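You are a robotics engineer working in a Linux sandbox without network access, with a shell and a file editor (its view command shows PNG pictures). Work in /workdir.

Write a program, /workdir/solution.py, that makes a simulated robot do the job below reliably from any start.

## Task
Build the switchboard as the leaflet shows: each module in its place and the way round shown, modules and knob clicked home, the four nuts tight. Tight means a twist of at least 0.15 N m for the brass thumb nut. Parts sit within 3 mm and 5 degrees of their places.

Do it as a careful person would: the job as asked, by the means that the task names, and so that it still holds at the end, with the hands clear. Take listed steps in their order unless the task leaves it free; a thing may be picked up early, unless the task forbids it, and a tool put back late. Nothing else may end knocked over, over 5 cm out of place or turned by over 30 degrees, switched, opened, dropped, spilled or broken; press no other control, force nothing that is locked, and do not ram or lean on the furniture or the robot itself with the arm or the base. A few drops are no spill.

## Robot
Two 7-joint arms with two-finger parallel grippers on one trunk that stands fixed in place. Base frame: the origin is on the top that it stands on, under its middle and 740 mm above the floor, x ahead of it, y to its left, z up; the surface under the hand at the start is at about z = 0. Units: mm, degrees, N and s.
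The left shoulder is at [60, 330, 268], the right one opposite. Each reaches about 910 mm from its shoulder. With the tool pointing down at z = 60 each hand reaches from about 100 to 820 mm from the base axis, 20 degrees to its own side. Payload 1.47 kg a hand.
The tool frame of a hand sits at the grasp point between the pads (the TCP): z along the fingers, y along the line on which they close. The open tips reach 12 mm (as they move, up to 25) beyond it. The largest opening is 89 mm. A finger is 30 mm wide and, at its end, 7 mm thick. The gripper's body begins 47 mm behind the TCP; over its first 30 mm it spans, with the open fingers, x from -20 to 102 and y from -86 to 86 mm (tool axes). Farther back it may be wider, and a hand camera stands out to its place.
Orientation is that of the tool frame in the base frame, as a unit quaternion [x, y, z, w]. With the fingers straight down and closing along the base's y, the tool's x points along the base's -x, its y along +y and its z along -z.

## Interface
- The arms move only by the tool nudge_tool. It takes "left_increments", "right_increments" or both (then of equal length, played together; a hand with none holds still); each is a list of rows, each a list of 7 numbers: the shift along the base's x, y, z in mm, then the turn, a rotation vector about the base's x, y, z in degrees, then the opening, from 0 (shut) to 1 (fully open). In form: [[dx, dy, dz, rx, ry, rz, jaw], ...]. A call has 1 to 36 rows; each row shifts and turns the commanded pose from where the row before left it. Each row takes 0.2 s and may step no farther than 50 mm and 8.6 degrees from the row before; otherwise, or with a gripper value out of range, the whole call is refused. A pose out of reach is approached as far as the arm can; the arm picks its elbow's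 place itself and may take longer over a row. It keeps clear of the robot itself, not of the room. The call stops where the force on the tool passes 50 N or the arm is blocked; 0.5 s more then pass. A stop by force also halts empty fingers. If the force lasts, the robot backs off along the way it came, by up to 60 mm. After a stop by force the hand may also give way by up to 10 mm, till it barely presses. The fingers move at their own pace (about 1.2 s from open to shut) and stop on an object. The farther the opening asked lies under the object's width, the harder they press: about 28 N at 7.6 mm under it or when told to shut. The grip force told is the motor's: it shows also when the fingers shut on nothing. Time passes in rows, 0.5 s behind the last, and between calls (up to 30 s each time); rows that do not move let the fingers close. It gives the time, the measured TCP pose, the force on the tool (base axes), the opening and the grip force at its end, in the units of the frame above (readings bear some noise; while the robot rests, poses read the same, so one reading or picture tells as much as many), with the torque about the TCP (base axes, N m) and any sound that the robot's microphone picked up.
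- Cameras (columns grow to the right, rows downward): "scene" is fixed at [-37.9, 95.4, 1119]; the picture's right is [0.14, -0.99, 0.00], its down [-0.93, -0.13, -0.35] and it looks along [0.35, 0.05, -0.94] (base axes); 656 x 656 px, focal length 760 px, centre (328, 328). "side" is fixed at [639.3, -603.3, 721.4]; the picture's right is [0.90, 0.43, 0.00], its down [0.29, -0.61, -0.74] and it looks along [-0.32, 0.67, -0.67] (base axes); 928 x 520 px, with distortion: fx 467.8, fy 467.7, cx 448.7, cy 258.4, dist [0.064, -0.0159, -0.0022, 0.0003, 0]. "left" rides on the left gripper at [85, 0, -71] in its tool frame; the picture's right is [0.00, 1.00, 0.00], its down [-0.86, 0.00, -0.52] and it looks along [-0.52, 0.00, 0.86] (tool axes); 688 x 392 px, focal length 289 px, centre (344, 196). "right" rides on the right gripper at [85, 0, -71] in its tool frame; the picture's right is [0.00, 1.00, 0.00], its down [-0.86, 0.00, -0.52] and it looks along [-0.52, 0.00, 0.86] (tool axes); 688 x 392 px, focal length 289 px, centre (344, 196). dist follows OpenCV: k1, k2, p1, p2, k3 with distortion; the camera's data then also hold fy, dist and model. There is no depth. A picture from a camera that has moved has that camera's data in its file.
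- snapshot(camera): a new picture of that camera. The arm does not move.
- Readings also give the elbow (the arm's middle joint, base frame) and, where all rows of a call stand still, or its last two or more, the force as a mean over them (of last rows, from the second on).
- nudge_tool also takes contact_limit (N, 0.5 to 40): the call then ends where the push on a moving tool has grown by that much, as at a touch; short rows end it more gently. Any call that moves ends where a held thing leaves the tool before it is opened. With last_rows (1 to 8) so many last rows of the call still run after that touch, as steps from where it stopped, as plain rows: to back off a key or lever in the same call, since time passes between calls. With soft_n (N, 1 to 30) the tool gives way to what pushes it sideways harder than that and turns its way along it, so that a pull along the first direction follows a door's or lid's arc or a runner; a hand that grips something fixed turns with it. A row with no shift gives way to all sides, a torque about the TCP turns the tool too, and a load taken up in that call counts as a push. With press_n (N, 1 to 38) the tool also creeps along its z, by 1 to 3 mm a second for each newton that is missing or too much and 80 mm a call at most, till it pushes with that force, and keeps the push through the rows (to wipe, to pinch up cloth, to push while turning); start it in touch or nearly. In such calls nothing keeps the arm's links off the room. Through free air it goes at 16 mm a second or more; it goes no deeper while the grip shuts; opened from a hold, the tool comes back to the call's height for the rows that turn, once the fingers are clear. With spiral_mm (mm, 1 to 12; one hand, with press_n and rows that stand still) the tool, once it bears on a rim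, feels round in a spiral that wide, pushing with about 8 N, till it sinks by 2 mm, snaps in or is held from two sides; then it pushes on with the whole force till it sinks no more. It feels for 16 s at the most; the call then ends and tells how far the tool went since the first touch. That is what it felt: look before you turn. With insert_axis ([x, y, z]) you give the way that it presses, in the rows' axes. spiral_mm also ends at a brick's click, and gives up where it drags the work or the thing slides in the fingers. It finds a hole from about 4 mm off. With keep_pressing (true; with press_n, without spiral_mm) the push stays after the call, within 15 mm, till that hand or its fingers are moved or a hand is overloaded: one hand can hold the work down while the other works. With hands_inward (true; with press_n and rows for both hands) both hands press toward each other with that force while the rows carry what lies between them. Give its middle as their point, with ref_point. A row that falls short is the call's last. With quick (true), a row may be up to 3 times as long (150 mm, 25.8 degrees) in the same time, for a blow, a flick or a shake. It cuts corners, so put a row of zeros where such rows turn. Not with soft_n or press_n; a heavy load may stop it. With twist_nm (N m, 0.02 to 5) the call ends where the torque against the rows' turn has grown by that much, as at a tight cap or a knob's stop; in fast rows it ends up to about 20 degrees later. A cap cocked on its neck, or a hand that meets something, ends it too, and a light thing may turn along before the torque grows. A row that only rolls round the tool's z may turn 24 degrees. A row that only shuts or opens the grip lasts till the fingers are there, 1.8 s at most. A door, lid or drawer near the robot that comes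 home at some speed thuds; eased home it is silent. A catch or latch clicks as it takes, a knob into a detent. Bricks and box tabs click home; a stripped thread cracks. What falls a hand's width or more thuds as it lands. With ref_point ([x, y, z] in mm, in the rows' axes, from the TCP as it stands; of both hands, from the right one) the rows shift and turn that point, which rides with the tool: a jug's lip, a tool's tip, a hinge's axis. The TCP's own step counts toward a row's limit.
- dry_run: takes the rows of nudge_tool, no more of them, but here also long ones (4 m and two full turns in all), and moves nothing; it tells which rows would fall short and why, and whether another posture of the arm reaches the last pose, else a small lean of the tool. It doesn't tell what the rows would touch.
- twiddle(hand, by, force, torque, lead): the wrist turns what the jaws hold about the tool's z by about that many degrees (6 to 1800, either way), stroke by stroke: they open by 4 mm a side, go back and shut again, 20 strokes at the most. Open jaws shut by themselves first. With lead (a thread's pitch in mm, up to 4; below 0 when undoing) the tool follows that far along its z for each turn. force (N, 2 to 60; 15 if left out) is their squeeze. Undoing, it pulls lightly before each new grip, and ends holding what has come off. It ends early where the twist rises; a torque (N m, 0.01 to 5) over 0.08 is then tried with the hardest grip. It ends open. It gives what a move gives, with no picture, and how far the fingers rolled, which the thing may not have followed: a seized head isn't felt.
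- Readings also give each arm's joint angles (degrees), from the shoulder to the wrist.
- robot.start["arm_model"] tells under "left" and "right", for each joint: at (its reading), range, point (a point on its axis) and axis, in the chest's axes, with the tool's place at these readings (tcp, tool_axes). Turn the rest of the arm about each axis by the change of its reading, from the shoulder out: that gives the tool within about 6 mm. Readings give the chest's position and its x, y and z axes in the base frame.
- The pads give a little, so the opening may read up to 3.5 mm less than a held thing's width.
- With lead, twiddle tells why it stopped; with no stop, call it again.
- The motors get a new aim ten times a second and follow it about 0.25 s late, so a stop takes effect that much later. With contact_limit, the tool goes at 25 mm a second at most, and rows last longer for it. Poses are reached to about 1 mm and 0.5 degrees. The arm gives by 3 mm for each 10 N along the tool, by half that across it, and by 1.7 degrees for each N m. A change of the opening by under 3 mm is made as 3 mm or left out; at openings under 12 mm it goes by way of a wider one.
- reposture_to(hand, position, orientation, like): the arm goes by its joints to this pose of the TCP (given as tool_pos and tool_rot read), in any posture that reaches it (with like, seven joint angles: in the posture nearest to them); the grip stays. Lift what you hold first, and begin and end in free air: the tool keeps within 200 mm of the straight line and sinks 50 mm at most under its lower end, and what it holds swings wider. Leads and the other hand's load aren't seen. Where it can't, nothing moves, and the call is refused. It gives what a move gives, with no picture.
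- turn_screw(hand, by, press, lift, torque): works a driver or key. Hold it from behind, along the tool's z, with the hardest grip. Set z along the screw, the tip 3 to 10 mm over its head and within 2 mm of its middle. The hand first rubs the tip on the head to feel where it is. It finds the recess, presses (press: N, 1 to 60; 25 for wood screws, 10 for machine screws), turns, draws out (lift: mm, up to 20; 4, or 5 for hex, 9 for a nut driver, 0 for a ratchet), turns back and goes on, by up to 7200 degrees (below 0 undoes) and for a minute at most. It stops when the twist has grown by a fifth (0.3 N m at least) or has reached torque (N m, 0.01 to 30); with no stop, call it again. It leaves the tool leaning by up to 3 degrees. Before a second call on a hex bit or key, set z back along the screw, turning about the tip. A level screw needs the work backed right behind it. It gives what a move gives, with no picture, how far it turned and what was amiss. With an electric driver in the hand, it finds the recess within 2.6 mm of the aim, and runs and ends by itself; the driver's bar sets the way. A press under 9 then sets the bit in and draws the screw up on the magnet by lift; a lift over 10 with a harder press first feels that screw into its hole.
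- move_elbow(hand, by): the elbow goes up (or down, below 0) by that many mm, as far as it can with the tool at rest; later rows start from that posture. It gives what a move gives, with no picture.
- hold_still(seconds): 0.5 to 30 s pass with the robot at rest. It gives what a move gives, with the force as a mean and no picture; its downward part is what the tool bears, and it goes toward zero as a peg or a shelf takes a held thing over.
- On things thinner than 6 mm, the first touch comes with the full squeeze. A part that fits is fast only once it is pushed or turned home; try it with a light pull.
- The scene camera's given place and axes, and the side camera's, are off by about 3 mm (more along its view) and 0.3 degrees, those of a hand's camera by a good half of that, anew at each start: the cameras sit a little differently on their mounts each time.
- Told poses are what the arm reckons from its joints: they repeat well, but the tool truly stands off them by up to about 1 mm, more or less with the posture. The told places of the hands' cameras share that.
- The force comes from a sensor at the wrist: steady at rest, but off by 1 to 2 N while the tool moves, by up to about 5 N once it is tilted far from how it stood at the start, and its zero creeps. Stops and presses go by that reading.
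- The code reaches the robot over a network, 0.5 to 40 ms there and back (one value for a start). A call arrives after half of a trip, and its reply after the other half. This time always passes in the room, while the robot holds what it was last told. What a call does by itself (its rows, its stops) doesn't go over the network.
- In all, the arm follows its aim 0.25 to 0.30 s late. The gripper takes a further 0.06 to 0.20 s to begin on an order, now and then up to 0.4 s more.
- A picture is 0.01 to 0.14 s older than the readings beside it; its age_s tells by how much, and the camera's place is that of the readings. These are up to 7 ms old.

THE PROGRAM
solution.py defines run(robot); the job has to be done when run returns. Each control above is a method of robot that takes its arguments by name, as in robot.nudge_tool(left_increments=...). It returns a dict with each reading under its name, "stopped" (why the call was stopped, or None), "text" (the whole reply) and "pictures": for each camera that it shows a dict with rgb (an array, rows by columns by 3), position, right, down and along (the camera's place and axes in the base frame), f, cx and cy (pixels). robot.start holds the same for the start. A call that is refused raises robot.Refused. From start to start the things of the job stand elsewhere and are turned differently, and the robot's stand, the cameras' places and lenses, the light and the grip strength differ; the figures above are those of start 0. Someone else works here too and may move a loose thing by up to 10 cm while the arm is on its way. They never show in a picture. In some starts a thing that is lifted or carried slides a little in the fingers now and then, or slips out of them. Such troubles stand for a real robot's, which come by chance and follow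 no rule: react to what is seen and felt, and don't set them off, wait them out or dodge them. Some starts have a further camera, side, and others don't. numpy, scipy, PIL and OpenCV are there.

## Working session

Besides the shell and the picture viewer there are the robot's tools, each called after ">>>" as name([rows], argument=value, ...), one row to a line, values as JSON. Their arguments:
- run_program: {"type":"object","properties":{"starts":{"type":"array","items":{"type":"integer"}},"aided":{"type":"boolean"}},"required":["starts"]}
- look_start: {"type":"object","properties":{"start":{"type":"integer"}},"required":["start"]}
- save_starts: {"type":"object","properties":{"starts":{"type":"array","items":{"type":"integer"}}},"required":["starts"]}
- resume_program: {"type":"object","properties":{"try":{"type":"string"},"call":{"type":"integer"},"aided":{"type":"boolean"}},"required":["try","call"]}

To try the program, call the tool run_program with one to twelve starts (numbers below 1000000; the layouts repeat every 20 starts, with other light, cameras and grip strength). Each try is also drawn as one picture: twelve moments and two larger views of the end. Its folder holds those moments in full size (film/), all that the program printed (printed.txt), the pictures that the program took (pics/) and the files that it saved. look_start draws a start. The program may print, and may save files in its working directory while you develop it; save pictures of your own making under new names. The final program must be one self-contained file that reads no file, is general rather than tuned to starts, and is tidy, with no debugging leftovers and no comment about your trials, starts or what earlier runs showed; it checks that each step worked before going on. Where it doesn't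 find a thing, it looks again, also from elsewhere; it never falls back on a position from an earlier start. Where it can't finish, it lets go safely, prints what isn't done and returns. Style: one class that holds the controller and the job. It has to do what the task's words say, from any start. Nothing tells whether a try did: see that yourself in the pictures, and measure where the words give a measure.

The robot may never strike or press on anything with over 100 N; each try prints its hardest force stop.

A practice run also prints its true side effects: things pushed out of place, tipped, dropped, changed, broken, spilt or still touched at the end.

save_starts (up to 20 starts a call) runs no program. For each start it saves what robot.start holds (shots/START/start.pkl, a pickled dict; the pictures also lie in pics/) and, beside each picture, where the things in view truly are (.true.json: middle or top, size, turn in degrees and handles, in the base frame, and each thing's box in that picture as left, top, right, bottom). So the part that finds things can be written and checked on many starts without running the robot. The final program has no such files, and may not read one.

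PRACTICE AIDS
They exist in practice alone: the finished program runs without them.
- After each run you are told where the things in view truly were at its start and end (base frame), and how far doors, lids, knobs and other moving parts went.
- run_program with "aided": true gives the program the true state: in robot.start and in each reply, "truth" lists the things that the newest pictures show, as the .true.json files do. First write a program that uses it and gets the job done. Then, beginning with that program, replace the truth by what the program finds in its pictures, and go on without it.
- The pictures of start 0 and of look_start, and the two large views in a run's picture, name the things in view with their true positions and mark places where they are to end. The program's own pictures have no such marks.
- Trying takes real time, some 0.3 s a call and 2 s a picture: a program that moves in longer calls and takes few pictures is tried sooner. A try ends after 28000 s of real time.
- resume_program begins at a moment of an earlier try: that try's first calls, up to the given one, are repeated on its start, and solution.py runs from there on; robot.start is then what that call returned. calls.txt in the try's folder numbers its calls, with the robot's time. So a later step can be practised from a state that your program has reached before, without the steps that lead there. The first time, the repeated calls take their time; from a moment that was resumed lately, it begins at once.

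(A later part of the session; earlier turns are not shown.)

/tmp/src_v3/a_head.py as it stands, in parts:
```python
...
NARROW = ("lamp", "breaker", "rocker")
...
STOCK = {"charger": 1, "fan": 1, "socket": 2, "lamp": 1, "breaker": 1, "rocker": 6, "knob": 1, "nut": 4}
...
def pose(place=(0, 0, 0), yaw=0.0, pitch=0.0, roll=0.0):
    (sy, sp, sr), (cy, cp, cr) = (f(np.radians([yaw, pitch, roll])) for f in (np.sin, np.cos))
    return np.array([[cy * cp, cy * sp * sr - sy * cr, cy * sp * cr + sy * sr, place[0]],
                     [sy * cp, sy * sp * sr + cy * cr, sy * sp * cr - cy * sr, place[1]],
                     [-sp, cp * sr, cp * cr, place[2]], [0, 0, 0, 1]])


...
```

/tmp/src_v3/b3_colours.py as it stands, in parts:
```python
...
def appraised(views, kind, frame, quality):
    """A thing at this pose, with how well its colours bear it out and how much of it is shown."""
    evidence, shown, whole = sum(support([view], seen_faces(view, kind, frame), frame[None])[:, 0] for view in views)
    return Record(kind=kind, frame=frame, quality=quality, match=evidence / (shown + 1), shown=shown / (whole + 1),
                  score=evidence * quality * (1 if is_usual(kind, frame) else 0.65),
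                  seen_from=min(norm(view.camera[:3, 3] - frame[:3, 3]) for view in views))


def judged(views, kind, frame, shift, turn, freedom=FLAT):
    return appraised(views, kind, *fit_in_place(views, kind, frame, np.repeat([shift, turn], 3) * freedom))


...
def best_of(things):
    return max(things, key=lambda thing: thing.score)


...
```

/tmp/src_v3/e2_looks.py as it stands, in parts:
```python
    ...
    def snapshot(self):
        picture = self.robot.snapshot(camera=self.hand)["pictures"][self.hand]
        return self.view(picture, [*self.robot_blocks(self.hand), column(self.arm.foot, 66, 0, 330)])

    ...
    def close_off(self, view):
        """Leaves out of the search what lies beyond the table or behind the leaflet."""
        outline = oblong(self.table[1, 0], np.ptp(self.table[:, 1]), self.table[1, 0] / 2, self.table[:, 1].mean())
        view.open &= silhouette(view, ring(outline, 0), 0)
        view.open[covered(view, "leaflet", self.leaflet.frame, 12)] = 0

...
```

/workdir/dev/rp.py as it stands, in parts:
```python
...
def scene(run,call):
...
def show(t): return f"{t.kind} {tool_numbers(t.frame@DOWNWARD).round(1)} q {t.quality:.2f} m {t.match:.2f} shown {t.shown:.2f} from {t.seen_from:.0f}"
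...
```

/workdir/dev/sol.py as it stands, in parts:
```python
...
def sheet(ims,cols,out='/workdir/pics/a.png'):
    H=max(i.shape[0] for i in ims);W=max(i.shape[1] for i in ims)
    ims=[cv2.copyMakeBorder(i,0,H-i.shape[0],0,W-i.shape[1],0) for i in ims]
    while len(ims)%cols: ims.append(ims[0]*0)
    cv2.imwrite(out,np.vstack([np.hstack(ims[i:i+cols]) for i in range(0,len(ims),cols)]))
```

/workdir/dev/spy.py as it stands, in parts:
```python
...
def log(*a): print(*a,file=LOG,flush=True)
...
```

```bash
cd /workdir; cat dev/spy.py dev/spy.sh dev/rp.py dev/build.sh dev/ed.py dev/lg.sh; cat dev/offline.py
```

```text
# ======== development only
import pickle, time, traceback, os, json
RESUME = None
STOP_AFTER = None
NAMES={'wooden':0,'module':'grid','cover':'cover','rocker':'rocker','five-pin':'socket','trip':'breaker','fan':'fan','pilot':'lamp','charging':'charger','regulator':'knob'}
LOG=open('log.txt','w')
def F(a,n=1): return ' '.join(f'{v:.{n}f}' for v in np.ravel(a))
def log(*a): print(*a,file=LOG,flush=True)
class Wrap:
    def __init__(s,r): s.r=r; s.n=0; s.start=r.start; s.Refused=r.Refused; s.truth=r.start.get('truth'); s.clock=0
    def __getattr__(s,name):
        def call(**k):
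            try: out=getattr(s.r,name)(**k)
            except s.r.Refused as e:
                s.n+=1; log(f'  #{s.n} {name} REFUSED {e}'); raise
            s.n+=1; s.clock=out.get('clock',s.clock)
            if out.get('truth'): s.truth=out['truth']
            if name=='snapshot': log(f'  #{s.n} snapshot'); return out
            h=k.get('hand') or ('left' if 'left_increments' in k else 'right')
            T=pose(out[h+'_tool_pos']); T[:3,:3]=Rotation.from_quat(out[h+'_tool_rot']).as_matrix()
            opts={a:b for a,b in k.items() if a not in('hand','position','like','orientation') and 'incr' not in a}
            log(f"  #{s.n} {s.clock:.0f}s {name[:5]} {h[0]} {F(tool_numbers(T))} F {F(out[h+'_contact_force'])} T {F(out[h+'_ft_torque'],2)} w {out[h+'_width']} g {out[h+'_gripper_force']}",
                opts or '', out['stopped'] or '', out.get('heard') or '', out.get('fingers rolled') or '')
            return out
        return call
class Spy(Switchboard):
    def err(s,kind,frame):
        tr=s.robot.truth
        if not tr: return ''
        tr=tr['things'] if isinstance(tr,dict) else tr
        k=0 if isinstance(kind,int) else kind
        P=shape_of(k).corners; c=apply(frame,(P.min(0)+P.max(0))/2)
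        ts=[t for t in tr if NAMES.get(t['name'].split()[0])==k]
        if not ts: return 'no truth'
        t=min(ts,key=lambda t:norm(np.array(t['centre'])-c))
        return f"err {F(c-t['centre'])} yaw {wrap(heading(frame[:,0])-t['yaw']):.1f} tilt {t['tilt']}"
    def tell(s,t): log(f"    {t.kind} at {F(tool_numbers(t.frame@DOWNWARD))} q {t.quality:.2f} m {getattr(t,'match',0):.2f} from {t.seen_from:.0f} {s.err(t.kind,t.frame)}")
    def survey(s):
        if RESUME:
            st=pickle.load(open(RESUME,'rb')); vars(s).update(st); s.arm=s.arms[s.hand]; return
        super().survey()
        for t in [s.leaflet,s.board]+s.loose: s.tell(t)
        for h,a in s.arms.items(): log('mount',h,F(difference(np.eye(4),a.mount),2))
        log('table',F(s.table))
    def look(s):
        before={id(t):t.frame for t in s.loose+[s.board]}; old=list(s.loose)
        try: r=super().look()
        finally:
            for t in [s.board]+s.loose:
                if before.get(id(t)) is not t.frame: s.tell(t)
            for t in old:
                if all(t is not o for o in s.loose): log('    gone',t.kind,F(t.frame[:3,3]))
            if s.held: log('    grip',F(difference(inverse(s.held.grasp.tool),s.held.grip)),'part z',F(s.held.grip[:3,3]),s.err(s.held.kind,s.tool()@s.held.grip))
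        return r
    def do_step(s,kind,seat):
        if STOP_AFTER is not None and s.board.kind>=STOP_AFTER: raise KeyboardInterrupt
        pickle.dump({k:v for k,v in vars(s).items() if k not in('robot','readings','arm')},open(f'state_{s.robot.n}.pkl','wb'))
        log(f'STEP {s.board.kind} {kind} after call {s.robot.n} cpu {time.process_time():.0f}')
        try: return super().do_step(kind,seat)
        except Exception as e: log('SETBACK',repr(e)); raise
    def slide_board(s,c):
        log('  slide',F(difference(s.board.frame,c[-1]))); return super().slide_board(c)
    def get_clear(s):
        try: return super().get_clear()
        except Exception as e: log('SETBACK clear',repr(e)); raise
    def pick(s,m):
        log(f"  move {m.hand} cost {m.whole_cost:.2f} {m.stage} from {F(tool_numbers(m.part.frame@m.grasp.tool),0)} to {F(tool_numbers(m.frame@m.grasp.tool),0)}"); super().pick(m)
def run(robot):
    if RESUME:
        st=pickle.load(open('/workdir/shots/0/start.pkl','rb')); s=Spy.__new__(Spy); s.robot=Wrap(robot); s.readings=robot.start
    else: s=Spy(Wrap(robot))
    try: s.build()
    except KeyboardInterrupt: pass
    except Exception: print(traceback.format_exc()[-700:]); log(traceback.format_exc())
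    log('END',s.faults,'cpu',time.process_time())
#!/bin/bash
# spy.sh [STOP_AFTER] [resume state file]
cd /workdir; dev/build.sh spy.py
[ -n "$1" ] && sed -i "s/^STOP_AFTER = None/STOP_AFTER = $1/" solution.py
[ -n "$2" ] && sed -i "s#^RESUME = None#RESUME = '$2'#" solution.py
true
"""replay of a look: s,pic=scene(run,call)"""
from sol import *
import json,re,__main__
from PIL import Image
def load(f):
    d=json.load(open(f[:-4]+'.json')); d['rgb']=np.array(Image.open(f).convert('RGB')); return d
class R:
    class Refused(Exception): pass
def scene(run,call):
    d=f'/workdir/runs/{run}'; L=open(d+'/log.txt').read().split('\n')
    snaps=[int(l.split()[0][1:]) for l in L if l.endswith(' snapshot')]
    f=sorted(glob.glob(d+'/pics/*.png'),key=lambda f:int(os.path.basename(f).split('_')[0]))[4:][snaps.index(call)]
    pic=load(f); hand=f.split('_')[-1][:-4]
    s=Switchboard.__new__(Switchboard); s.robot=R(); s.robot.snapshot=lambda camera:{'pictures':{camera:pic}}
    if os.path.exists(d+'/looks.pkl'):
        vars(s).update(pickle.loads(pickle.load(open(d+'/looks.pkl','rb'))[call])); s.arm=s.arms[s.hand]; return s,pic
    n=max(k for k in (int(g.split('_')[-1][:-4]) for g in glob.glob(d+'/state_*.pkl')) if k<call)
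    vars(s).update(pickle.load(open(f'{d}/state_{n}.pkl','rb'))); s.hand=hand; s.arm=s.arms[hand]
    i=L.index(f'  #{call} snapshot'); prev=[l for l in L[:i] if ' F ' in l][-1]; w=float(prev.split(' w ')[1].split()[0])
    cam=pose(pic['position']); cam[:3,:3]=Rotation.from_matrix(np.c_[pic['right'],pic['down'],pic['along']]).as_matrix()
    c=pose(CAMERA_PLACE); a=np.radians(CAMERA_LEAN); c[:3,:3]=np.array([[0,1,0],[-np.cos(a),0,-np.sin(a)],[-np.sin(a),0,np.cos(a)]]).T
    v=[float(x) for x in prev.split(' F ')[0].split()[-6:]]; T=tool_pose(v[:3],*v[3:])
    s.readings={hand+'_tool_pos':T[:3,3],hand+'_tool_rot':Rotation.from_matrix(T[:3,:3]).as_quat(),hand+'_width':w}; s.arm.aim=T
    g=[l for l in L[i:i+12] if l.startswith('    grip')]
    if float(prev.split(' g ')[1].split()[0])>10 and w>5 and g:
        j=max(k for k in range(i) if L[k].startswith('  move')); mv=L[j]
        tool0=[float(x) for x in mv.split('from')[1].split('to')[0].split()]; T0=tool_pose(tool0[:3],*tool0[3:])
        part=min(s.loose,key=lambda t:norm(centre(t)[:2]-apply(T0,(0,0,20))[:2]))
        gr=min(grasps_of(part.kind),key=lambda q:norm(difference(part.frame@q.tool,T0)))
        s.loose=[t for t in s.loose if t is not part]; s.held=Record(kind=part.kind,grasp=gr,grip=inverse(gr.tool),origin=part.frame)
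    return s,pic
def show(t): return f"{t.kind} {tool_numbers(t.frame@DOWNWARD).round(1)} q {t.quality:.2f} m {t.match:.2f} shown {t.shown:.2f} from {t.seen_from:.0f}"
if __name__=='__main__':
    ims=[]
    for a in sys.argv[1:]:
        run,call=a.split(':'); s,pic=scene(run,int(call)); v=s.snapshot(); items=[]
        if s.held:
            try: s.check_grip(v)
            except RuntimeError as e: print(e)
            items.append((shape_of(s.held.kind),s.tool()@s.held.grip))
        s.close_off(v); b=s.board; now=appraised([v],b.kind,b.frame,b.quality); print(a,s.held and s.held.kind,show(now)); now=identified([v],b); print('   ->',show(now))
        ims.append(draw(v,items+[(shape_of(b.kind),now.frame)],scale=1.25))
    sheet(ims,2)
#!/bin/bash
# build.sh lab file -> experiment;  build.sh [devfile] -> whole program
cd /workdir
if [ "$1" = lab ]; then cat src/a_head.py src/c_body.py dev/lab.py dev/$2 > solution.py
else cat src/*.py > solution.py; [ -n "$1" ] && cat dev/$1 >> solution.py; fi
python3 -c "import ast;ast.parse(open('solution.py').read())" && wc -l solution.py
def sub(p,a,b,c=None):
    p='/workdir/src/'+p+'.py' if '/' not in p else p
    s=open(p).read()
    if c is None:
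        assert s.count(a)==1,(p,a,s.count(a)); s=s.replace(a,b)
    else:
        i=s.index(a); j=s.index(b,i) if b else len(s); s=s[:i]+c+s[j:]
    open(p,'w').write(s)
#!/bin/bash
# lg.sh run pattern-from N : show N lines of the log from the first match
grep -n -m1 -- "$2" /workdir/runs/$1/log.txt | cut -d: -f1 | { read n; tail -n +$n /workdir/runs/$1/log.txt | head -${3:-40} | sed -E "s/stopped in row [0-9]* \([a-z]* hand\): //; s/the force on the tool changed by as much.*/TOUCH/; s/; the commanded pose is now the measured one//; s/ nudge//; s/ T [-0-9. ]+ w / w /; s/\{'contact_limit': ([0-9.]+)\}/cl\1/; s/ +$//; s/-0\.0/0/g; s/\.0\b//g" | cut -c1-${4:-150}; }
from sol import *
import json
from multiprocessing import Pool
cv2.setNumThreads(1)
def truth_of(n):
    seen={}
    for f in glob.glob(f'/workdir/shots/{n}/pics/*.true.json'):
        for t in json.load(open(f))['things']: seen[t['name'],tuple(t['centre'])]=t
    return [true_frame(t) for t in seen.values()]
class Fake:
    class Refused(Exception): pass
    def __init__(s,n): s.start=pickle.load(open(f'/workdir/shots/{n}/start.pkl','rb'))
class Dry(Switchboard):
    swings=0
    def put(s,T,q=None):
        q=posture(s.arm,T) if q is None else q
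        s.readings=dict(s.readings); h=s.hand
        s.readings[h+'_tool_pos']=T[:3,3]; s.readings[h+'_tool_rot']=Rotation.from_matrix(T[:3,:3]).as_quat(); s.readings[h+'_joint angles']=q; s.readings['stopped']=None
    def command(s,control,**k):
        if control=='reposture_to': s.swings+=1; q=np.array(k['like']); s.put(forward(s.arm,q)[0],q)
        else: s.put(s.arm.aim)
        s.readings[s.hand+'_width']=s.arm.opening or s.want
        return ''
    def look(s):
        for t in s.loose+[s.board]: t.seen_from=100
    def take_hold(s,m):
        s.want=m.grasp.width; s.m=m
        s.out.append(f"{str(m.part.kind)[:3]}{m.hand[0].upper()}{'' if m.stage=='fit' else '~'}{m.whole_cost:.1f}" if m.part is not s.board else f'BOX{m.hand[0]}{m.cost:.1f}'); return super().take_hold(m)
    def slide_board(s,c):
        d=difference(s.board.frame,c[-1]); s.out.append(f'[{norm(d[:3]):.0f}/{d[5]:.0f}]'); return super().slide_board(c)
    def do_step(s,*a):
        try: super().do_step(*a)
        except RuntimeError: s.out.append('!'); raise
    def fit_module(s,goal,seat): s.nudge(goal); s.held=None; s.arm.opening=0; s.rise(30)
    fit_grid=fit_cover=fit_nut=fit_module
    def survey(s):
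        n=s.n; rng=np.random.default_rng(n+s.seed)
        for hand,T in s.lookouts(): s.use(hand); s.travel(T)
        th=[Record(kind=0 if k=='box' else k,frame=T,quality=1,seen_from=300) for k,T in truth_of(n)]
        s.board=[t for t in th if t.kind==0][0]; s.loose=[t for t in th if t.kind!=0]; s.stands=[t.frame for t in s.loose if t.kind in PLATES]
        s.leaflet=Record(frame=pose((567,s.table[:,1].mean()+rng.uniform(-15,15),0)))
        while sum(t.kind=='nut' for t in s.loose)<4:
            p=np.array([rng.uniform(330,520),s.table[:,1].mean()+rng.uniform(-400,400),10])
            if clearance(p[None],s.obstacles('left'),60)>40: s.loose.append(Record(kind='nut',frame=pose(p*[1,1,0]),quality=1,seen_from=300))
def one(n):
    import io,contextlib
    d=Dry(Fake(n)); d.n=n; d.seed=0; d.out=[]; t=time.time(); b=io.StringIO()
    with contextlib.redirect_stdout(b):
        try: d.build()
        except Exception as e:
            import traceback; print(traceback.format_exc()[-200:])
    return f"{n} t{time.time()-t:.0f} sw{d.swings} {' '.join(d.out)} {sorted(set(b.getvalue().splitlines())) if '!' in d.out else b.getvalue().strip()}"
if __name__=='__main__':
    for r in Pool(2).imap(one,list(map(int,sys.argv[1:])) or range(20)): print(r,flush=True)
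```

```bash
cd /workdir; cat dev/sol.py; for s in 0 1 3 4 7 9 11 13; do echo "== $s"; grep -n "SETBACK\|^END" runs/023_start$s/log.txt | sed 's/RuntimeError//' | awk -F: '{print $2}' | sort | uniq -c | sort -rn | head -8; done
```

```text
import glob,pickle,time,sys,os
exec(''.join(open(f).read() for f in sorted(glob.glob('/workdir/src/*.py'))))
np.set_printoptions(suppress=True,linewidth=200,precision=2)
NAMES={'wooden':'box','module':'grid','cover':'cover','rocker':'rocker','five-pin':'socket','trip':'breaker','fan':'fan','pilot':'lamp','charging':'charger','regulator':'knob'}
def true_frame(t):
    k=NAMES[t['name'].split()[0]]; x,y,z=t['centre']
    if t['tilt']>45:
        zc=17.5 if k=='breaker' else 16
        return k,pose((x,y,8.72+zc*.122),t['yaw'],-83)@pose((0,0,-zc))
    return k,pose((x,y,14 if k in('grid','cover') else 0),t['yaw'])
def blind(view,tool,w):
    for b in finger_blocks(w): view.usable[silhouette(view,apply(tool,corners(b)),4)]=0
def draw(view,items,gamma=.7,scale=1):
    im=(255*(view.rgb.clip(0,255)/255)**gamma).astype(np.uint8)[:,:,::-1].copy(); im[view.usable==0,2]=im[view.usable==0,2]//2+60
    im=cv2.resize(im,None,fx=scale,fy=scale,interpolation=cv2.INTER_CUBIC)
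    for S,T in items:
        for q in seen_edges(view,S,inverse(view.camera)@T)[1]: cv2.circle(im,tuple(np.round(((q+.5)*scale-.5)*8).astype(int)),5,(255,255,0),-1,cv2.LINE_AA,3)
    return im
def sheet(ims,cols,out='/workdir/pics/a.png'):
    H=max(i.shape[0] for i in ims);W=max(i.shape[1] for i in ims)
    ims=[cv2.copyMakeBorder(i,0,H-i.shape[0],0,W-i.shape[1],0) for i in ims]
    while len(ims)%cols: ims.append(ims[0]*0)
    cv2.imwrite(out,np.vstack([np.hstack(ims[i:i+cols]) for i in range(0,len(ims),cols)]))
== 0
      7 SETBACK ("the fingers didn't close on the nut")
      7 SETBACK ("the board wasn't seen where it stood")
      4 SETBACK ("the nut wasn't seen where it lay")
      2 SETBACK ('the nut slipped out of the fingers')
      1 SETBACK ('the rocker slipped out of the fingers')
      1 SETBACK ("the rocker didn't go into its place")
      1 END ["the nut and the parts after it aren't fitted"] cpu 90.279705967
== 1
     20 SETBACK ('there is no way to take the nut to its place')
      6 SETBACK ("the board wasn't seen where it stood")
      2 SETBACK ('the nut slipped out of the fingers')
      2 SETBACK ('the fan lies otherwise than it seemed')
      2 SETBACK ('the charger lies otherwise than it seemed')
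      1 SETBACK ('the socket slipped out of the fingers')
      1 SETBACK ('the fan slipped out of the fingers')
      1 SETBACK ("the nut wasn't seen where it lay")
== 3
     10 SETBACK ("the cover doesn't sit in the fingers as it should")
      9 SETBACK ('there is no way to take the cover to its place')
      1 SETBACK ('the rocker slipped out of the fingers')
      1 SETBACK ('the fan lies otherwise than it seemed')
      1 SETBACK ('the cover slipped out of the fingers')
      1 END ["the cover and the parts after it aren't fitted"] cpu 87.124873657
== 4
      7 SETBACK ("the board wasn't seen where it stood")
      1 END [] cpu 66.222095005
== 7
     19 SETBACK ("the board wasn't seen where it stood")
      1 END ["a rocker didn't click home", "the rocker and the parts after it aren't fitted"] cpu 117.825373191
== 9
     21 SETBACK ("the board wasn't seen where it stood")
      1 SETBACK ("the cover wasn't seen where it lay")
      1 END ["the cover doesn't lie flat", "the nut and the parts after it aren't fitted"] cpu 105.043169462
== 11
      5 SETBACK ("the board wasn't seen where it stood")
      1 SETBACK ('the socket lies otherwise than it seemed')
      1 SETBACK ("the rocker didn't go into its place")
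      1 END [] cpu 69.537450056
== 13
     20 SETBACK ("the board wasn't seen where it stood")
      1 END ["the nut and the parts after it aren't fitted"] cpu 67.133957945
```

```bash
cd /workdir; python3 - <<'E'
import glob,os
for s in (1,9):
    L=open(f'runs/023_start{s}/log.txt').read().split('\n')
    last=None
    for i,l in enumerate(L):
        if l.endswith(' snapshot'): last=l.split()[0]
        if 'gone' in l or 'SETBACK' in l: print(s,last,l.strip()[:90])
E
```

```text
1 #65 SETBACK RuntimeError('the nut slipped out of the fingers')
1 #92 SETBACK RuntimeError("the board wasn't seen where it stood")
1 #106 SETBACK RuntimeError("the board wasn't seen where it stood")
1 #120 SETBACK RuntimeError("the board wasn't seen where it stood")
1 #146 SETBACK RuntimeError('the charger lies otherwise than it seemed')
1 #157 gone nut 403.1 485.3 0.0
1 #177 gone nut 578.3 494.5 0.0
1 #193 gone nut 444.1 -112.5 -0.0
1 #195 SETBACK RuntimeError('the charger lies otherwise than it seemed')
1 #197 gone nut 443.0 -112.9 0.0
1 #225 SETBACK RuntimeError('the fan lies otherwise than it seemed')
1 #227 SETBACK RuntimeError('the fan slipped out of the fingers')
1 #237 gone fan 425.0 88.6 0.0
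1 #237 SETBACK RuntimeError("the fan wasn't seen where it lay")
1 #243 SETBACK RuntimeError('the fan lies otherwise than it seemed')
1 #309 SETBACK RuntimeError('the socket slipped out of the fingers')
1 #316 gone nut 402.0 484.8 0.0
1 #380 SETBACK RuntimeError("the fingers didn't close on the lamp")
1 #388 gone lamp 513.5 135.0 9.0
1 #388 SETBACK RuntimeError("the lamp wasn't seen where it lay")
1 #916 SETBACK RuntimeError("the board wasn't seen where it stood")
1 #930 SETBACK RuntimeError("the board wasn't seen where it stood")
1 #944 SETBACK RuntimeError("the board wasn't seen where it stood")
1 #952 SETBACK RuntimeError('the nut slipped out of the fingers')
1 #995 gone nut 378.8 -55.4 22.0
1 #1042 gone nut 582.2 498.2 0.0
1 #1085 gone nut 520.0 522.6 0.0
1 #1139 SETBACK RuntimeError("the nut wasn't seen where it lay")
1 #1157 gone nut 378.3 -55.3 22.0
1 #1181 SETBACK RuntimeError('there is no way to take the nut to its place')
1 #1181 SETBACK RuntimeError('there is no way to take the nut to its place')
1 #1181 SETBACK RuntimeError('there is no way to take the nut to its place')
1 #1181 SETBACK RuntimeError('there is no way to take the nut to its place')
1 #1181 SETBACK RuntimeError('there is no way to take the nut to its place')
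1 #1181 SETBACK RuntimeError('there is no way to take the nut to its place')
1 #1181 SETBACK RuntimeError('there is no way to take the nut to its place')
1 #1181 SETBACK RuntimeError('there is no way to take the nut to its place')
1 #1181 SETBACK RuntimeError('there is no way to take the nut to its place')
1 #1181 SETBACK RuntimeError('there is no way to take the nut to its place')
1 #1181 SETBACK RuntimeError('there is no way to take the nut to its place')
1 #1181 SETBACK RuntimeError('there is no way to take the nut to its place')
1 #1181 SETBACK RuntimeError('there is no way to take the nut to its place')
1 #1181 SETBACK RuntimeError('there is no way to take the nut to its place')
1 #1181 SETBACK RuntimeError('there is no way to take the nut to its place')
1 #1181 SETBACK RuntimeError('there is no way to take the nut to its place')
1 #1181 SETBACK RuntimeError('there is no way to take the nut to its place')
1 #1181 SETBACK RuntimeError('there is no way to take the nut to its place')
1 #1181 SETBACK RuntimeError('there is no way to take the nut to its place')
1 #1181 SETBACK RuntimeError('there is no way to take the nut to its place')
9 #616 SETBACK RuntimeError("the cover wasn't seen where it lay")
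9 #625 gone rocker 261.2 -246.7 9.0
9 #717 gone nut 451.9 153.5 0.0
9 #724 gone rocker 261.0 -292.5 9.0
9 #724 SETBACK RuntimeError("the board wasn't seen where it stood")
9 #734 gone rocker 292.4 -331.9 9.0
9 #750 gone nut 418.4 -354.9 -0.0
9 #817 SETBACK RuntimeError("the board wasn't seen where it stood")
9 #831 SETBACK RuntimeError("the board wasn't seen where it stood")
9 #845 SETBACK RuntimeError("the board wasn't seen where it stood")
9 #859 SETBACK RuntimeError("the board wasn't seen where it stood")
9 #873 SETBACK RuntimeError("the board wasn't seen where it stood")
9 #887 SETBACK RuntimeError("the board wasn't seen where it stood")
9 #901 SETBACK RuntimeError("the board wasn't seen where it stood")
9 #915 SETBACK RuntimeError("the board wasn't seen where it stood")
9 #929 SETBACK RuntimeError("the board wasn't seen where it stood")
9 #943 SETBACK RuntimeError("the board wasn't seen where it stood")
9 #957 SETBACK RuntimeError("the board wasn't seen where it stood")
9 #971 SETBACK RuntimeError("the board wasn't seen where it stood")
9 #985 SETBACK RuntimeError("the board wasn't seen where it stood")
9 #999 SETBACK RuntimeError("the board wasn't seen where it stood")
9 #1013 SETBACK RuntimeError("the board wasn't seen where it stood")
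9 #1027 SETBACK RuntimeError("the board wasn't seen where it stood")
9 #1041 SETBACK RuntimeError("the board wasn't seen where it stood")
9 #1055 SETBACK RuntimeError("the board wasn't seen where it stood")
9 #1069 SETBACK RuntimeError("the board wasn't seen where it stood")
9 #1083 SETBACK RuntimeError("the board wasn't seen where it stood")
```

```bash
cd /workdir/dev; cat > t20.py <<'E'
from rp import *
ims=[]
for a in sys.argv[1:]:
    run,call=a.split(':'); s,pic=scene('023_start'+run,int(call)); im=pic['rgb'][:,:,::-1].copy()
    cv2.putText(im,a,(5,20),0,.6,(0,0,255),2); ims.append(im); print(a,(pic['rgb'].min(2)>250).mean(),np.median(pic['rgb'].reshape(-1,3),0))
sheet(ims,2)
E
python3 t20.py 1:146 1:157 1:177 1:193 9:616 9:625 9:717 9:750
```

```text
1:146 0.005906650450878025 [ 98. 124. 109.]
1:157 0.005980808020882772 [ 79. 100.  85.]
1:177 0.002061580446131941 [77. 93. 80.]
1:193 0.0021171986236355007 [106. 129. 116.]
9:616 0.006944856430944471 [136. 152. 116.]
9:625 0.0 [106. 119.  91.]
9:717 0.0 [100. 115.  87.]
9:750 0.0 [ 90. 101.  78.]
```

View /workdir/pics/a.png

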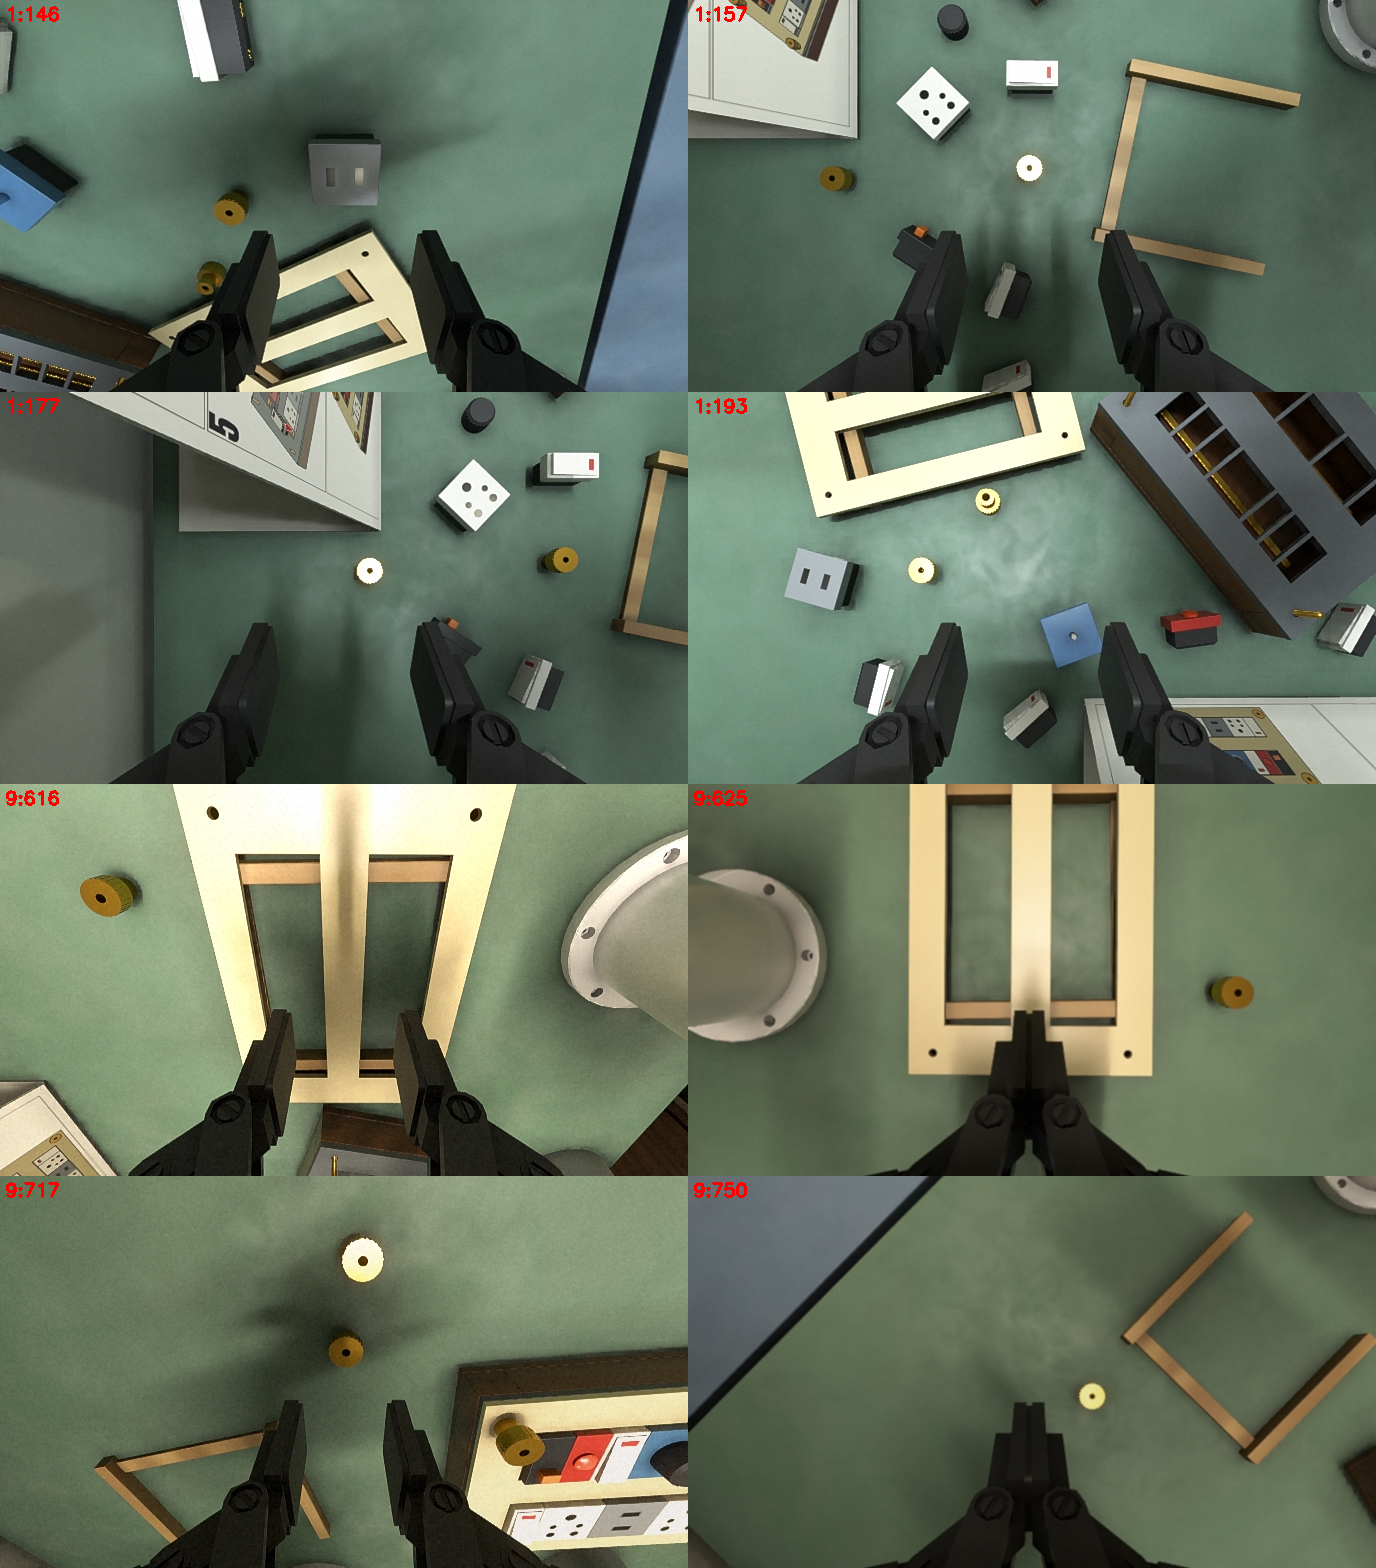

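```bash
cd /workdir/dev; cat > t21.py <<'E'
from rp import *
for a in sys.argv[1:]:
    run,call,kind=a.split(':'); s,pic=scene('023_start'+run,int(call)); v=s.snapshot(); s.close_off(v); print(a)
    for t in s.loose:
        if t.kind==kind:
            now=appraised([v],t.kind,t.frame,t.quality)
            if now.shown>.15:
                print('  ',show(now)); t=judged([v],t.kind,t.frame,3,6 if kind in STOCK else 1.5)
                if kind in WIDE+NARROW:
                    for k in (WIDE if kind in WIDE else NARROW):
                        b=best_of(judged([v],k,t.frame@pose(yaw=y),1,1.5) for y in range(0,360,90)); print('     ',show(b),round(b.score))
                else: print('     ',show(t))
E
python3 t21.py 1:146:charger 1:195:charger 1:157:nut 1:193:nut 9:616:cover 9:717:nut 9:750:nut 1:225:fan 11:508:rocker; cd ..; dev/lg.sh 023_start1 '#146 ' 8;  dev/lg.sh 023_start1 '#225 ' 30; grep -n -B6 "socket lies otherwise" runs/023_start11/log.txt | cut -c1-150
```

```text
1:146:charger
   charger [ 451.4 -201.8    0.   163.8   -0.     0. ] q 0.71 m 0.50 shown 1.00 from 214
      charger [ 451.4 -202.5    0.   -15.9   -0.     0. ] q 0.71 m 0.50 shown 1.00 from 214 1740
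      fan [ 451.9 -202.6    0.    73.9   -0.     0. ] q 0.45 m -0.07 shown 1.00 from 214 -146
      socket [ 451.4 -202.6    0.   164.2   -0.     0. ] q 0.50 m 0.78 shown 1.00 from 214 1925
1:195:charger
1:157:nut
   nut [577.9 493.9   0.   -7.8  -0.    0. ] q 0.70 m 0.85 shown 1.00 from 331
      nut [578.3 494.5   0.   -7.8  -0.    0. ] q 0.81 m 0.90 shown 1.00 from 332
   nut [ 403.4  485.     0.  -125.    -0.     0. ] q 0.80 m 0.04 shown 1.00 from 281
      nut [ 402.8  485.2    0.  -127.4   -0.     0. ] q 0.69 m 0.04 shown 1.00 from 281
1:193:nut
   nut [ 443.4 -112.8    0.     1.8   -0.     0. ] q 0.80 m 0.29 shown 1.00 from 298
      nut [ 443.9 -113.4    0.     1.3   -0.     0. ] q 0.66 m 0.29 shown 1.00 from 298
9:616:cover
   cover [ 276.4 -287.8   14.    89.9   -0.     0. ] q 0.87 m 0.39 shown 0.82 from 212
      cover [ 276.3 -288.2   14.    89.4   -0.     0. ] q 0.68 m 0.38 shown 0.82 from 212
9:717:nut
   nut [401.  180.7   0.  161.1  -0.    0. ] q 0.84 m 0.78 shown 1.00 from 208
      nut [400.4 180.    0.  161.7  -0.    0. ] q 0.72 m 0.83 shown 1.00 from 209
   nut [451.9 153.5   0.   26.4  -0.    0. ] q 0.84 m 0.17 shown 1.00 from 192
      nut [450.8 153.2   0.   24.7  -0.    0. ] q 0.63 m 0.18 shown 1.00 from 192
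9:750:nut
   nut [ 418.1 -355.    -0.   -21.7   -0.     0. ] q 0.73 m 0.40 shown 1.00 from 287
      nut [ 418.  -354.2   -0.   -18.9   -0.     0. ] q 0.57 m 0.40 shown 1.00 from 287
1:225:fan
   fan [ 502.4   21.4   -0.  -160.8   -0.     0. ] q 0.65 m 0.77 shown 1.00 from 214
      charger [ 501.4   20.6   -0.  -160.6   -0.     0. ] q 0.40 m -0.10 shown 1.00 from 215 -202
      fan [501.2  20.6  -0.  -70.5  -0.    0. ] q 0.62 m 0.79 shown 1.00 from 215 2352
      socket [501.4  20.6   0.   19.4  -0.    0. ] q 0.35 m -0.11 shown 1.00 from 215 -193
11:508:rocker
   rocker [481.3  95.    0.  -89.9  -0.    0. ] q 0.50 m 0.55 shown 1.00 from 214
      lamp [481.5  94.8   0.  -89.5  -0.    0. ] q 0.35 m 0.04 shown 1.00 from 214 42
      breaker [481.4  94.8   0.   90.5  -0.    0. ] q 0.33 m 0.22 shown 1.00 from 214 207
      rocker [481.5  94.7   0.  -89.4  -0.    0. ] q 0.36 m 0.56 shown 1.00 from 214 574
  #146 snapshot
    socket at 451.4 -202.6 0 164.2 0 0 q 0.50 m 0.78 from 214 err -34.6 -631.6 0 yaw -61.8 tilt 0
    rocker at 544.6 -171.9 9 -104.1 -83.7 0 q 0.67 m 0.83 from 195 err 1.5 0.5 -0.3 yaw -0.1 tilt 83
    nut at 443.4 -112.8 0 1.8 0 0 q 0.80 m 0.78 from 244 no truth
SETBACK RuntimeError('the charger lies otherwise than it seemed')
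STEP 1 charger after call 146 cpu 27
  #147 221s repos l 189.3 554.5 299.4 100.9 0 -0.2 F -0.2 -0.2 -0.2 w 57.6 g 0.1
  #148 222s repos l 177.8 550.1 175.4 134.8 31 -0.1 F -0.2 -0.3 0.2 w 57.6 g 0.1
  #225 snapshot
    lamp at 513.2 135.7 9 7.7 -83.7 0 q 0.55 m 0.85 from 218 err 0.4 0.5 -0.3 yaw -0.3 tilt 83
    fan at 501.2 20.6 0 -70.5 0 0 q 0.62 m 0.79 from 215 err 1.2 -0.4 -0.5 yaw 0.5 tilt 0
    rocker at 593.7 -4.9 9 42.4 -83.7 0 q 0.61 m 0.90 from 195 err 0.9 0.5 -0.3 yaw 0.4 tilt 83
SETBACK RuntimeError('the fan lies otherwise than it seemed')
STEP 2 fan after call 225 cpu 79
  move left cost 1.00 fit from 501 21 44 -71 -0 0 to 376 156 72 -141 -0 0
  #226 426s repos l 501.3 20.4 124.6 -70.5 -0.1 -0.1 F -0.2 0.4 -0.1 w 58.4 g 0.1
  #227 snapshot
    fan at 501.5 21 0 -70.4 0 0 q 0.71 m 0.90 from 214 err 1.5 0 -0.5 yaw 0.6 tilt 0
  #228 427s l 501.3 21.5 84.1 -70.6 -0.1 -0.1 F 0 0.2 -0.1 w 58.4 g 0.1
  #229 429s l 501.4 21.2 44.4 -70.6 -0.1 -0.1 F -0.5 0.2 0.3 w 58.4 g 0 cl6
  #230 431s l 501.5 21.2 44.6 -70.4 -0.1 -0.1 F -0.7 0.3 0.5 w 44.8 g 26.5
  #231 432s l 501.4 21.2 125 -70.3 -0.1 -0.1 F -0.1 0.2 -0.6 w 44.8 g 27.2
  #232 434s repos l 456.6 77.8 135.5 -99.1 -0.2 0.1 F 0.1 0.2 0 w 13.2 g 1.8  stopped (left hand): the held thing left the tool
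SETBACK RuntimeError('the fan slipped out of the fingers')
STEP 2 fan after call 232 cpu 79
  #233 440s repos l 524.3 145.8 175.6 45 31.1 0 F -0.4 0.5 -0.3 w 0 g 22.2
  #234 snapshot
    2 at 351.9 185.4 0 -141.1 0 0 q 0.61 m 0.92 from 324 err -0.1 0.4 -0.8 yaw 179.9 tilt 0
    knob at 473 348.2 0 -15.6 0 0 q 0.75 m 0.84 from 363 err 0 1.2 0 yaw -132.6 tilt 0
    lamp at 513.2 135.2 9 7.5 -83.7 0 q 0.72 m 0.86 from 273 err 0.4 0.1 -0.3 yaw -0.5 tilt 83
    rocker at 593.4 -4.7 9 42.5 -83.7 0 q 0.74 m 0.94 from 314 err 0.8 0.6 -0.3 yaw 0.5 tilt 83
    rocker at 544.7 -172.4 9 -104.1 -83.7 0 q 0.81 m 0.75 from 402 err 1.5 0 -0.3 yaw -0.1 tilt 83
    rocker at 399 403.9 0 89.4 0 0 q 0.77 m 0.84 from 412 err -1 0.9 0 yaw -0.6 tilt 0
    rocker at 507.7 297.9 9 59.7 -83.7 0 q 0.66 m 0.87 from 326 err -0.3 1.2 -0.3 yaw -0.3 tilt 83
    fan at 425 88.6 0 -99.3 0 0 q 0.67 m 0.53 from 293 err 0 -0.4 -0.5 yaw 0.7 tilt 0
  move left cost 2.82 put from 422 71 31 -99 60 0 to 440 25 31 -90 60 0
  #235 444s l 524.4 145.8 175.4 45 31.1 0 F -0.4 0.4 -0.2 w 58.4 g 0
  #236 450s repos l 421.9 71.9 111 -99.3 60.1 0.2 F -0.1 0.7 -0.2 w 58.4 g 0.1
314-STEP 4 socket after call 229 cpu 33
315-  move left cost 1.00 fit from 541 655 44 108 -0 0 to 374 244 72 78 -0 0
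316-  #230 328s nudge l 354.5 156.1 134.6 78.0 0.2 0.3 F -0.1 0.0 0.2 T -0.02 -0.01 0.00 w 58.0 g 0.0    
317-  #231 331s repos l 542.0 652.8 124.6 108.0 0.0 -0.2 F -0.5 0.0 0.2 T -0.01 -0.09 0.01 w 58.0 g 0.0    
318-  #232 snapshot
319-    socket at 544.5 652.9 0.0 17.6 -0.0 0.0 q 0.82 m 0.81 from 215 err 2.5 -1.1 0.0 yaw 0.6 tilt 0
320:SETBACK RuntimeError('the socket lies otherwise than it seemed')
```

```bash
cd /workdir; python3 - <<'E'
import re,collections
tot=collections.Counter()
for s in (0,1,3,4,7,9,11,13):
    L=open(f'runs/023_start{s}/log.txt').read().split('\n'); last=None
    for l in L:
        if l.endswith(' snapshot'): last=l.split()[0]
        m=re.match(r'    (\w+) at (.*) q (\S+) m (\S+) from (\d+) err (\S+) (\S+) (\S+) yaw (\S+) tilt (\S+)',l)
        if not m or m[1].isdigit(): continue
        k=m[1]; e=(float(m[6])**2+float(m[7])**2)**.5; y=abs(float(m[9])); near=int(m[5])<235
        if k in('cover','charger','fan','lamp'): y=min(y,180-y)
        if k in ('knob','grid'): y=0
        if float(m[10])>45 and k=='lamp': y=min(y,180-y)
        tot[k,near]+=1
        if e>3.5 or y>6: print(s,last,l.strip()[:130])
print(tot)
E
```

```text
0 #382 cover at 246.7 -81.9 14.0 71.0 -0.0 0.0 q 0.70 m 0.89 from 264 err 1.7 3.1 -0.5 yaw -180.0 tilt 0
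1 #146 socket at 451.4 -202.6 0.0 164.2 -0.0 0.0 q 0.50 m 0.78 from 214 err -34.6 -631.6 0.0 yaw -61.8 tilt 0
1 #193 fan at 502.4 21.4 -0.0 -160.8 -0.0 0.0 q 0.65 m 0.94 from 287 err 2.4 0.4 -0.5 yaw -89.8 tilt 0
1 #195 socket at 451.1 -202.7 0.0 164.1 -0.0 0.0 q 0.55 m 0.76 from 215 err -34.9 -631.7 0.0 yaw -61.9 tilt 0
1 #241 fan at 425.3 89.2 0.0 -9.5 -0.0 0.0 q 0.69 m 0.75 from 287 err 0.3 0.2 -0.5 yaw 90.5 tilt 0
3 #31 fan at 374.7 -391.4 0.0 104.1 -0.0 0.0 q 0.55 m 0.76 from 332 err 3.7 1.6 -0.5 yaw 0.1 tilt 0
3 #66 fan at 370.8 -392.6 0.0 -165.3 -0.0 0.0 q 0.53 m 0.91 from 202 err -0.2 0.4 -0.5 yaw 90.7 tilt 0
7 #46 rocker at 541.1 297.1 9.0 -6.7 -83.7 0.0 q 0.70 m 0.80 from 299 err 3.3 3.0 -0.3 yaw -0.7 tilt 83
7 #268 knob at 476.3 141.4 0.0 -2.1 -0.0 0.0 q 0.67 m 0.71 from 391 err -0.7 5.4 0.0 yaw -96.1 tilt 0
7 #412 breaker at 520.4 -293.5 9.0 -16.2 83.7 -0.0 q 0.59 m 0.72 from 464 err 347.1 -394.3 -35.1 yaw -59.2 tilt 1
7 #434 rocker at 514.6 -287.3 9.0 163.3 -83.7 0.0 q 0.39 m 0.48 from 353 err -4.2 -6.9 -0.3 yaw 0.3 tilt 83
9 #619 rocker at 261.0 -292.5 9.0 -177.4 -83.7 0.0 q 0.35 m 0.57 from 280 err 11.8 -210.8 -33.3 yaw -71.4 tilt 0
9 #619 rocker at 261.5 -242.8 9.0 -177.8 -83.7 0.0 q 0.37 m 0.51 from 272 err 12.3 -161.2 -33.3 yaw -71.8 tilt 0
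9 #621 rocker at 292.4 -331.9 9.0 1.7 -83.7 0.0 q 0.38 m 0.56 from 273 err 11.6 -251.4 -33.3 yaw 107.7 tilt 0
9 #623 rocker at 261.2 -246.7 9.0 -177.0 -83.7 0.0 q 0.34 m 0.52 from 213 err 12.1 -164.8 -33.3 yaw -71.0 tilt 0
11 #37 socket at 545.7 655.6 0.0 17.4 -0.0 0.0 q 0.67 m 0.95 from 310 err 3.7 1.6 0.0 yaw 0.4 tilt 0
11 #78 grid at 263.1 508.0 14.0 -83.4 0.0 -0.0 q 0.61 m 0.89 from 184 err 0.1 4.0 0.0 yaw -0.4 tilt 0
11 #92 grid at 263.2 510.8 14.0 -83.1 -0.0 -0.0 q 0.66 m 0.92 from 185 err 0.2 3.8 0.0 yaw -0.1 tilt 0
11 #106 grid at 263.3 513.6 14.0 -83.4 -0.0 -0.0 q 0.63 m 0.91 from 184 err 0.3 3.6 0.0 yaw -0.4 tilt 0
11 #204 socket at 540.7 654.6 0.0 107.9 -0.0 0.0 q 0.46 m 0.86 from 212 err -1.3 0.6 0.0 yaw 90.9 tilt 0
11 #465 rocker at 420.8 -147.1 9.0 -93.2 -83.7 0.0 q 0.81 m 0.67 from 188 err -1.3 3.7 -0.3 yaw -0.2 tilt 83
11 #508 rocker at 481.5 94.7 0.0 -89.4 -0.0 0.0 q 0.36 m 0.56 from 214 err 0.5 5.7 -0.0 yaw 0.6 tilt 0
Counter({('rocker', True): 165, ('rocker', False): 123, ('lamp', True): 30, ('cover', False): 29, ('socket', False): 28, ('socket', True): 26, ('knob', False): 23, ('grid', True): 23, ('breaker', True): 23, ('knob', True): 22, ('breaker', False): 17, ('cover', True): 17, ('lamp', False): 16, ('fan', True): 16, ('fan', False): 15, ('charger', False): 10, ('charger', True): 9, ('grid', False): 8})
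```

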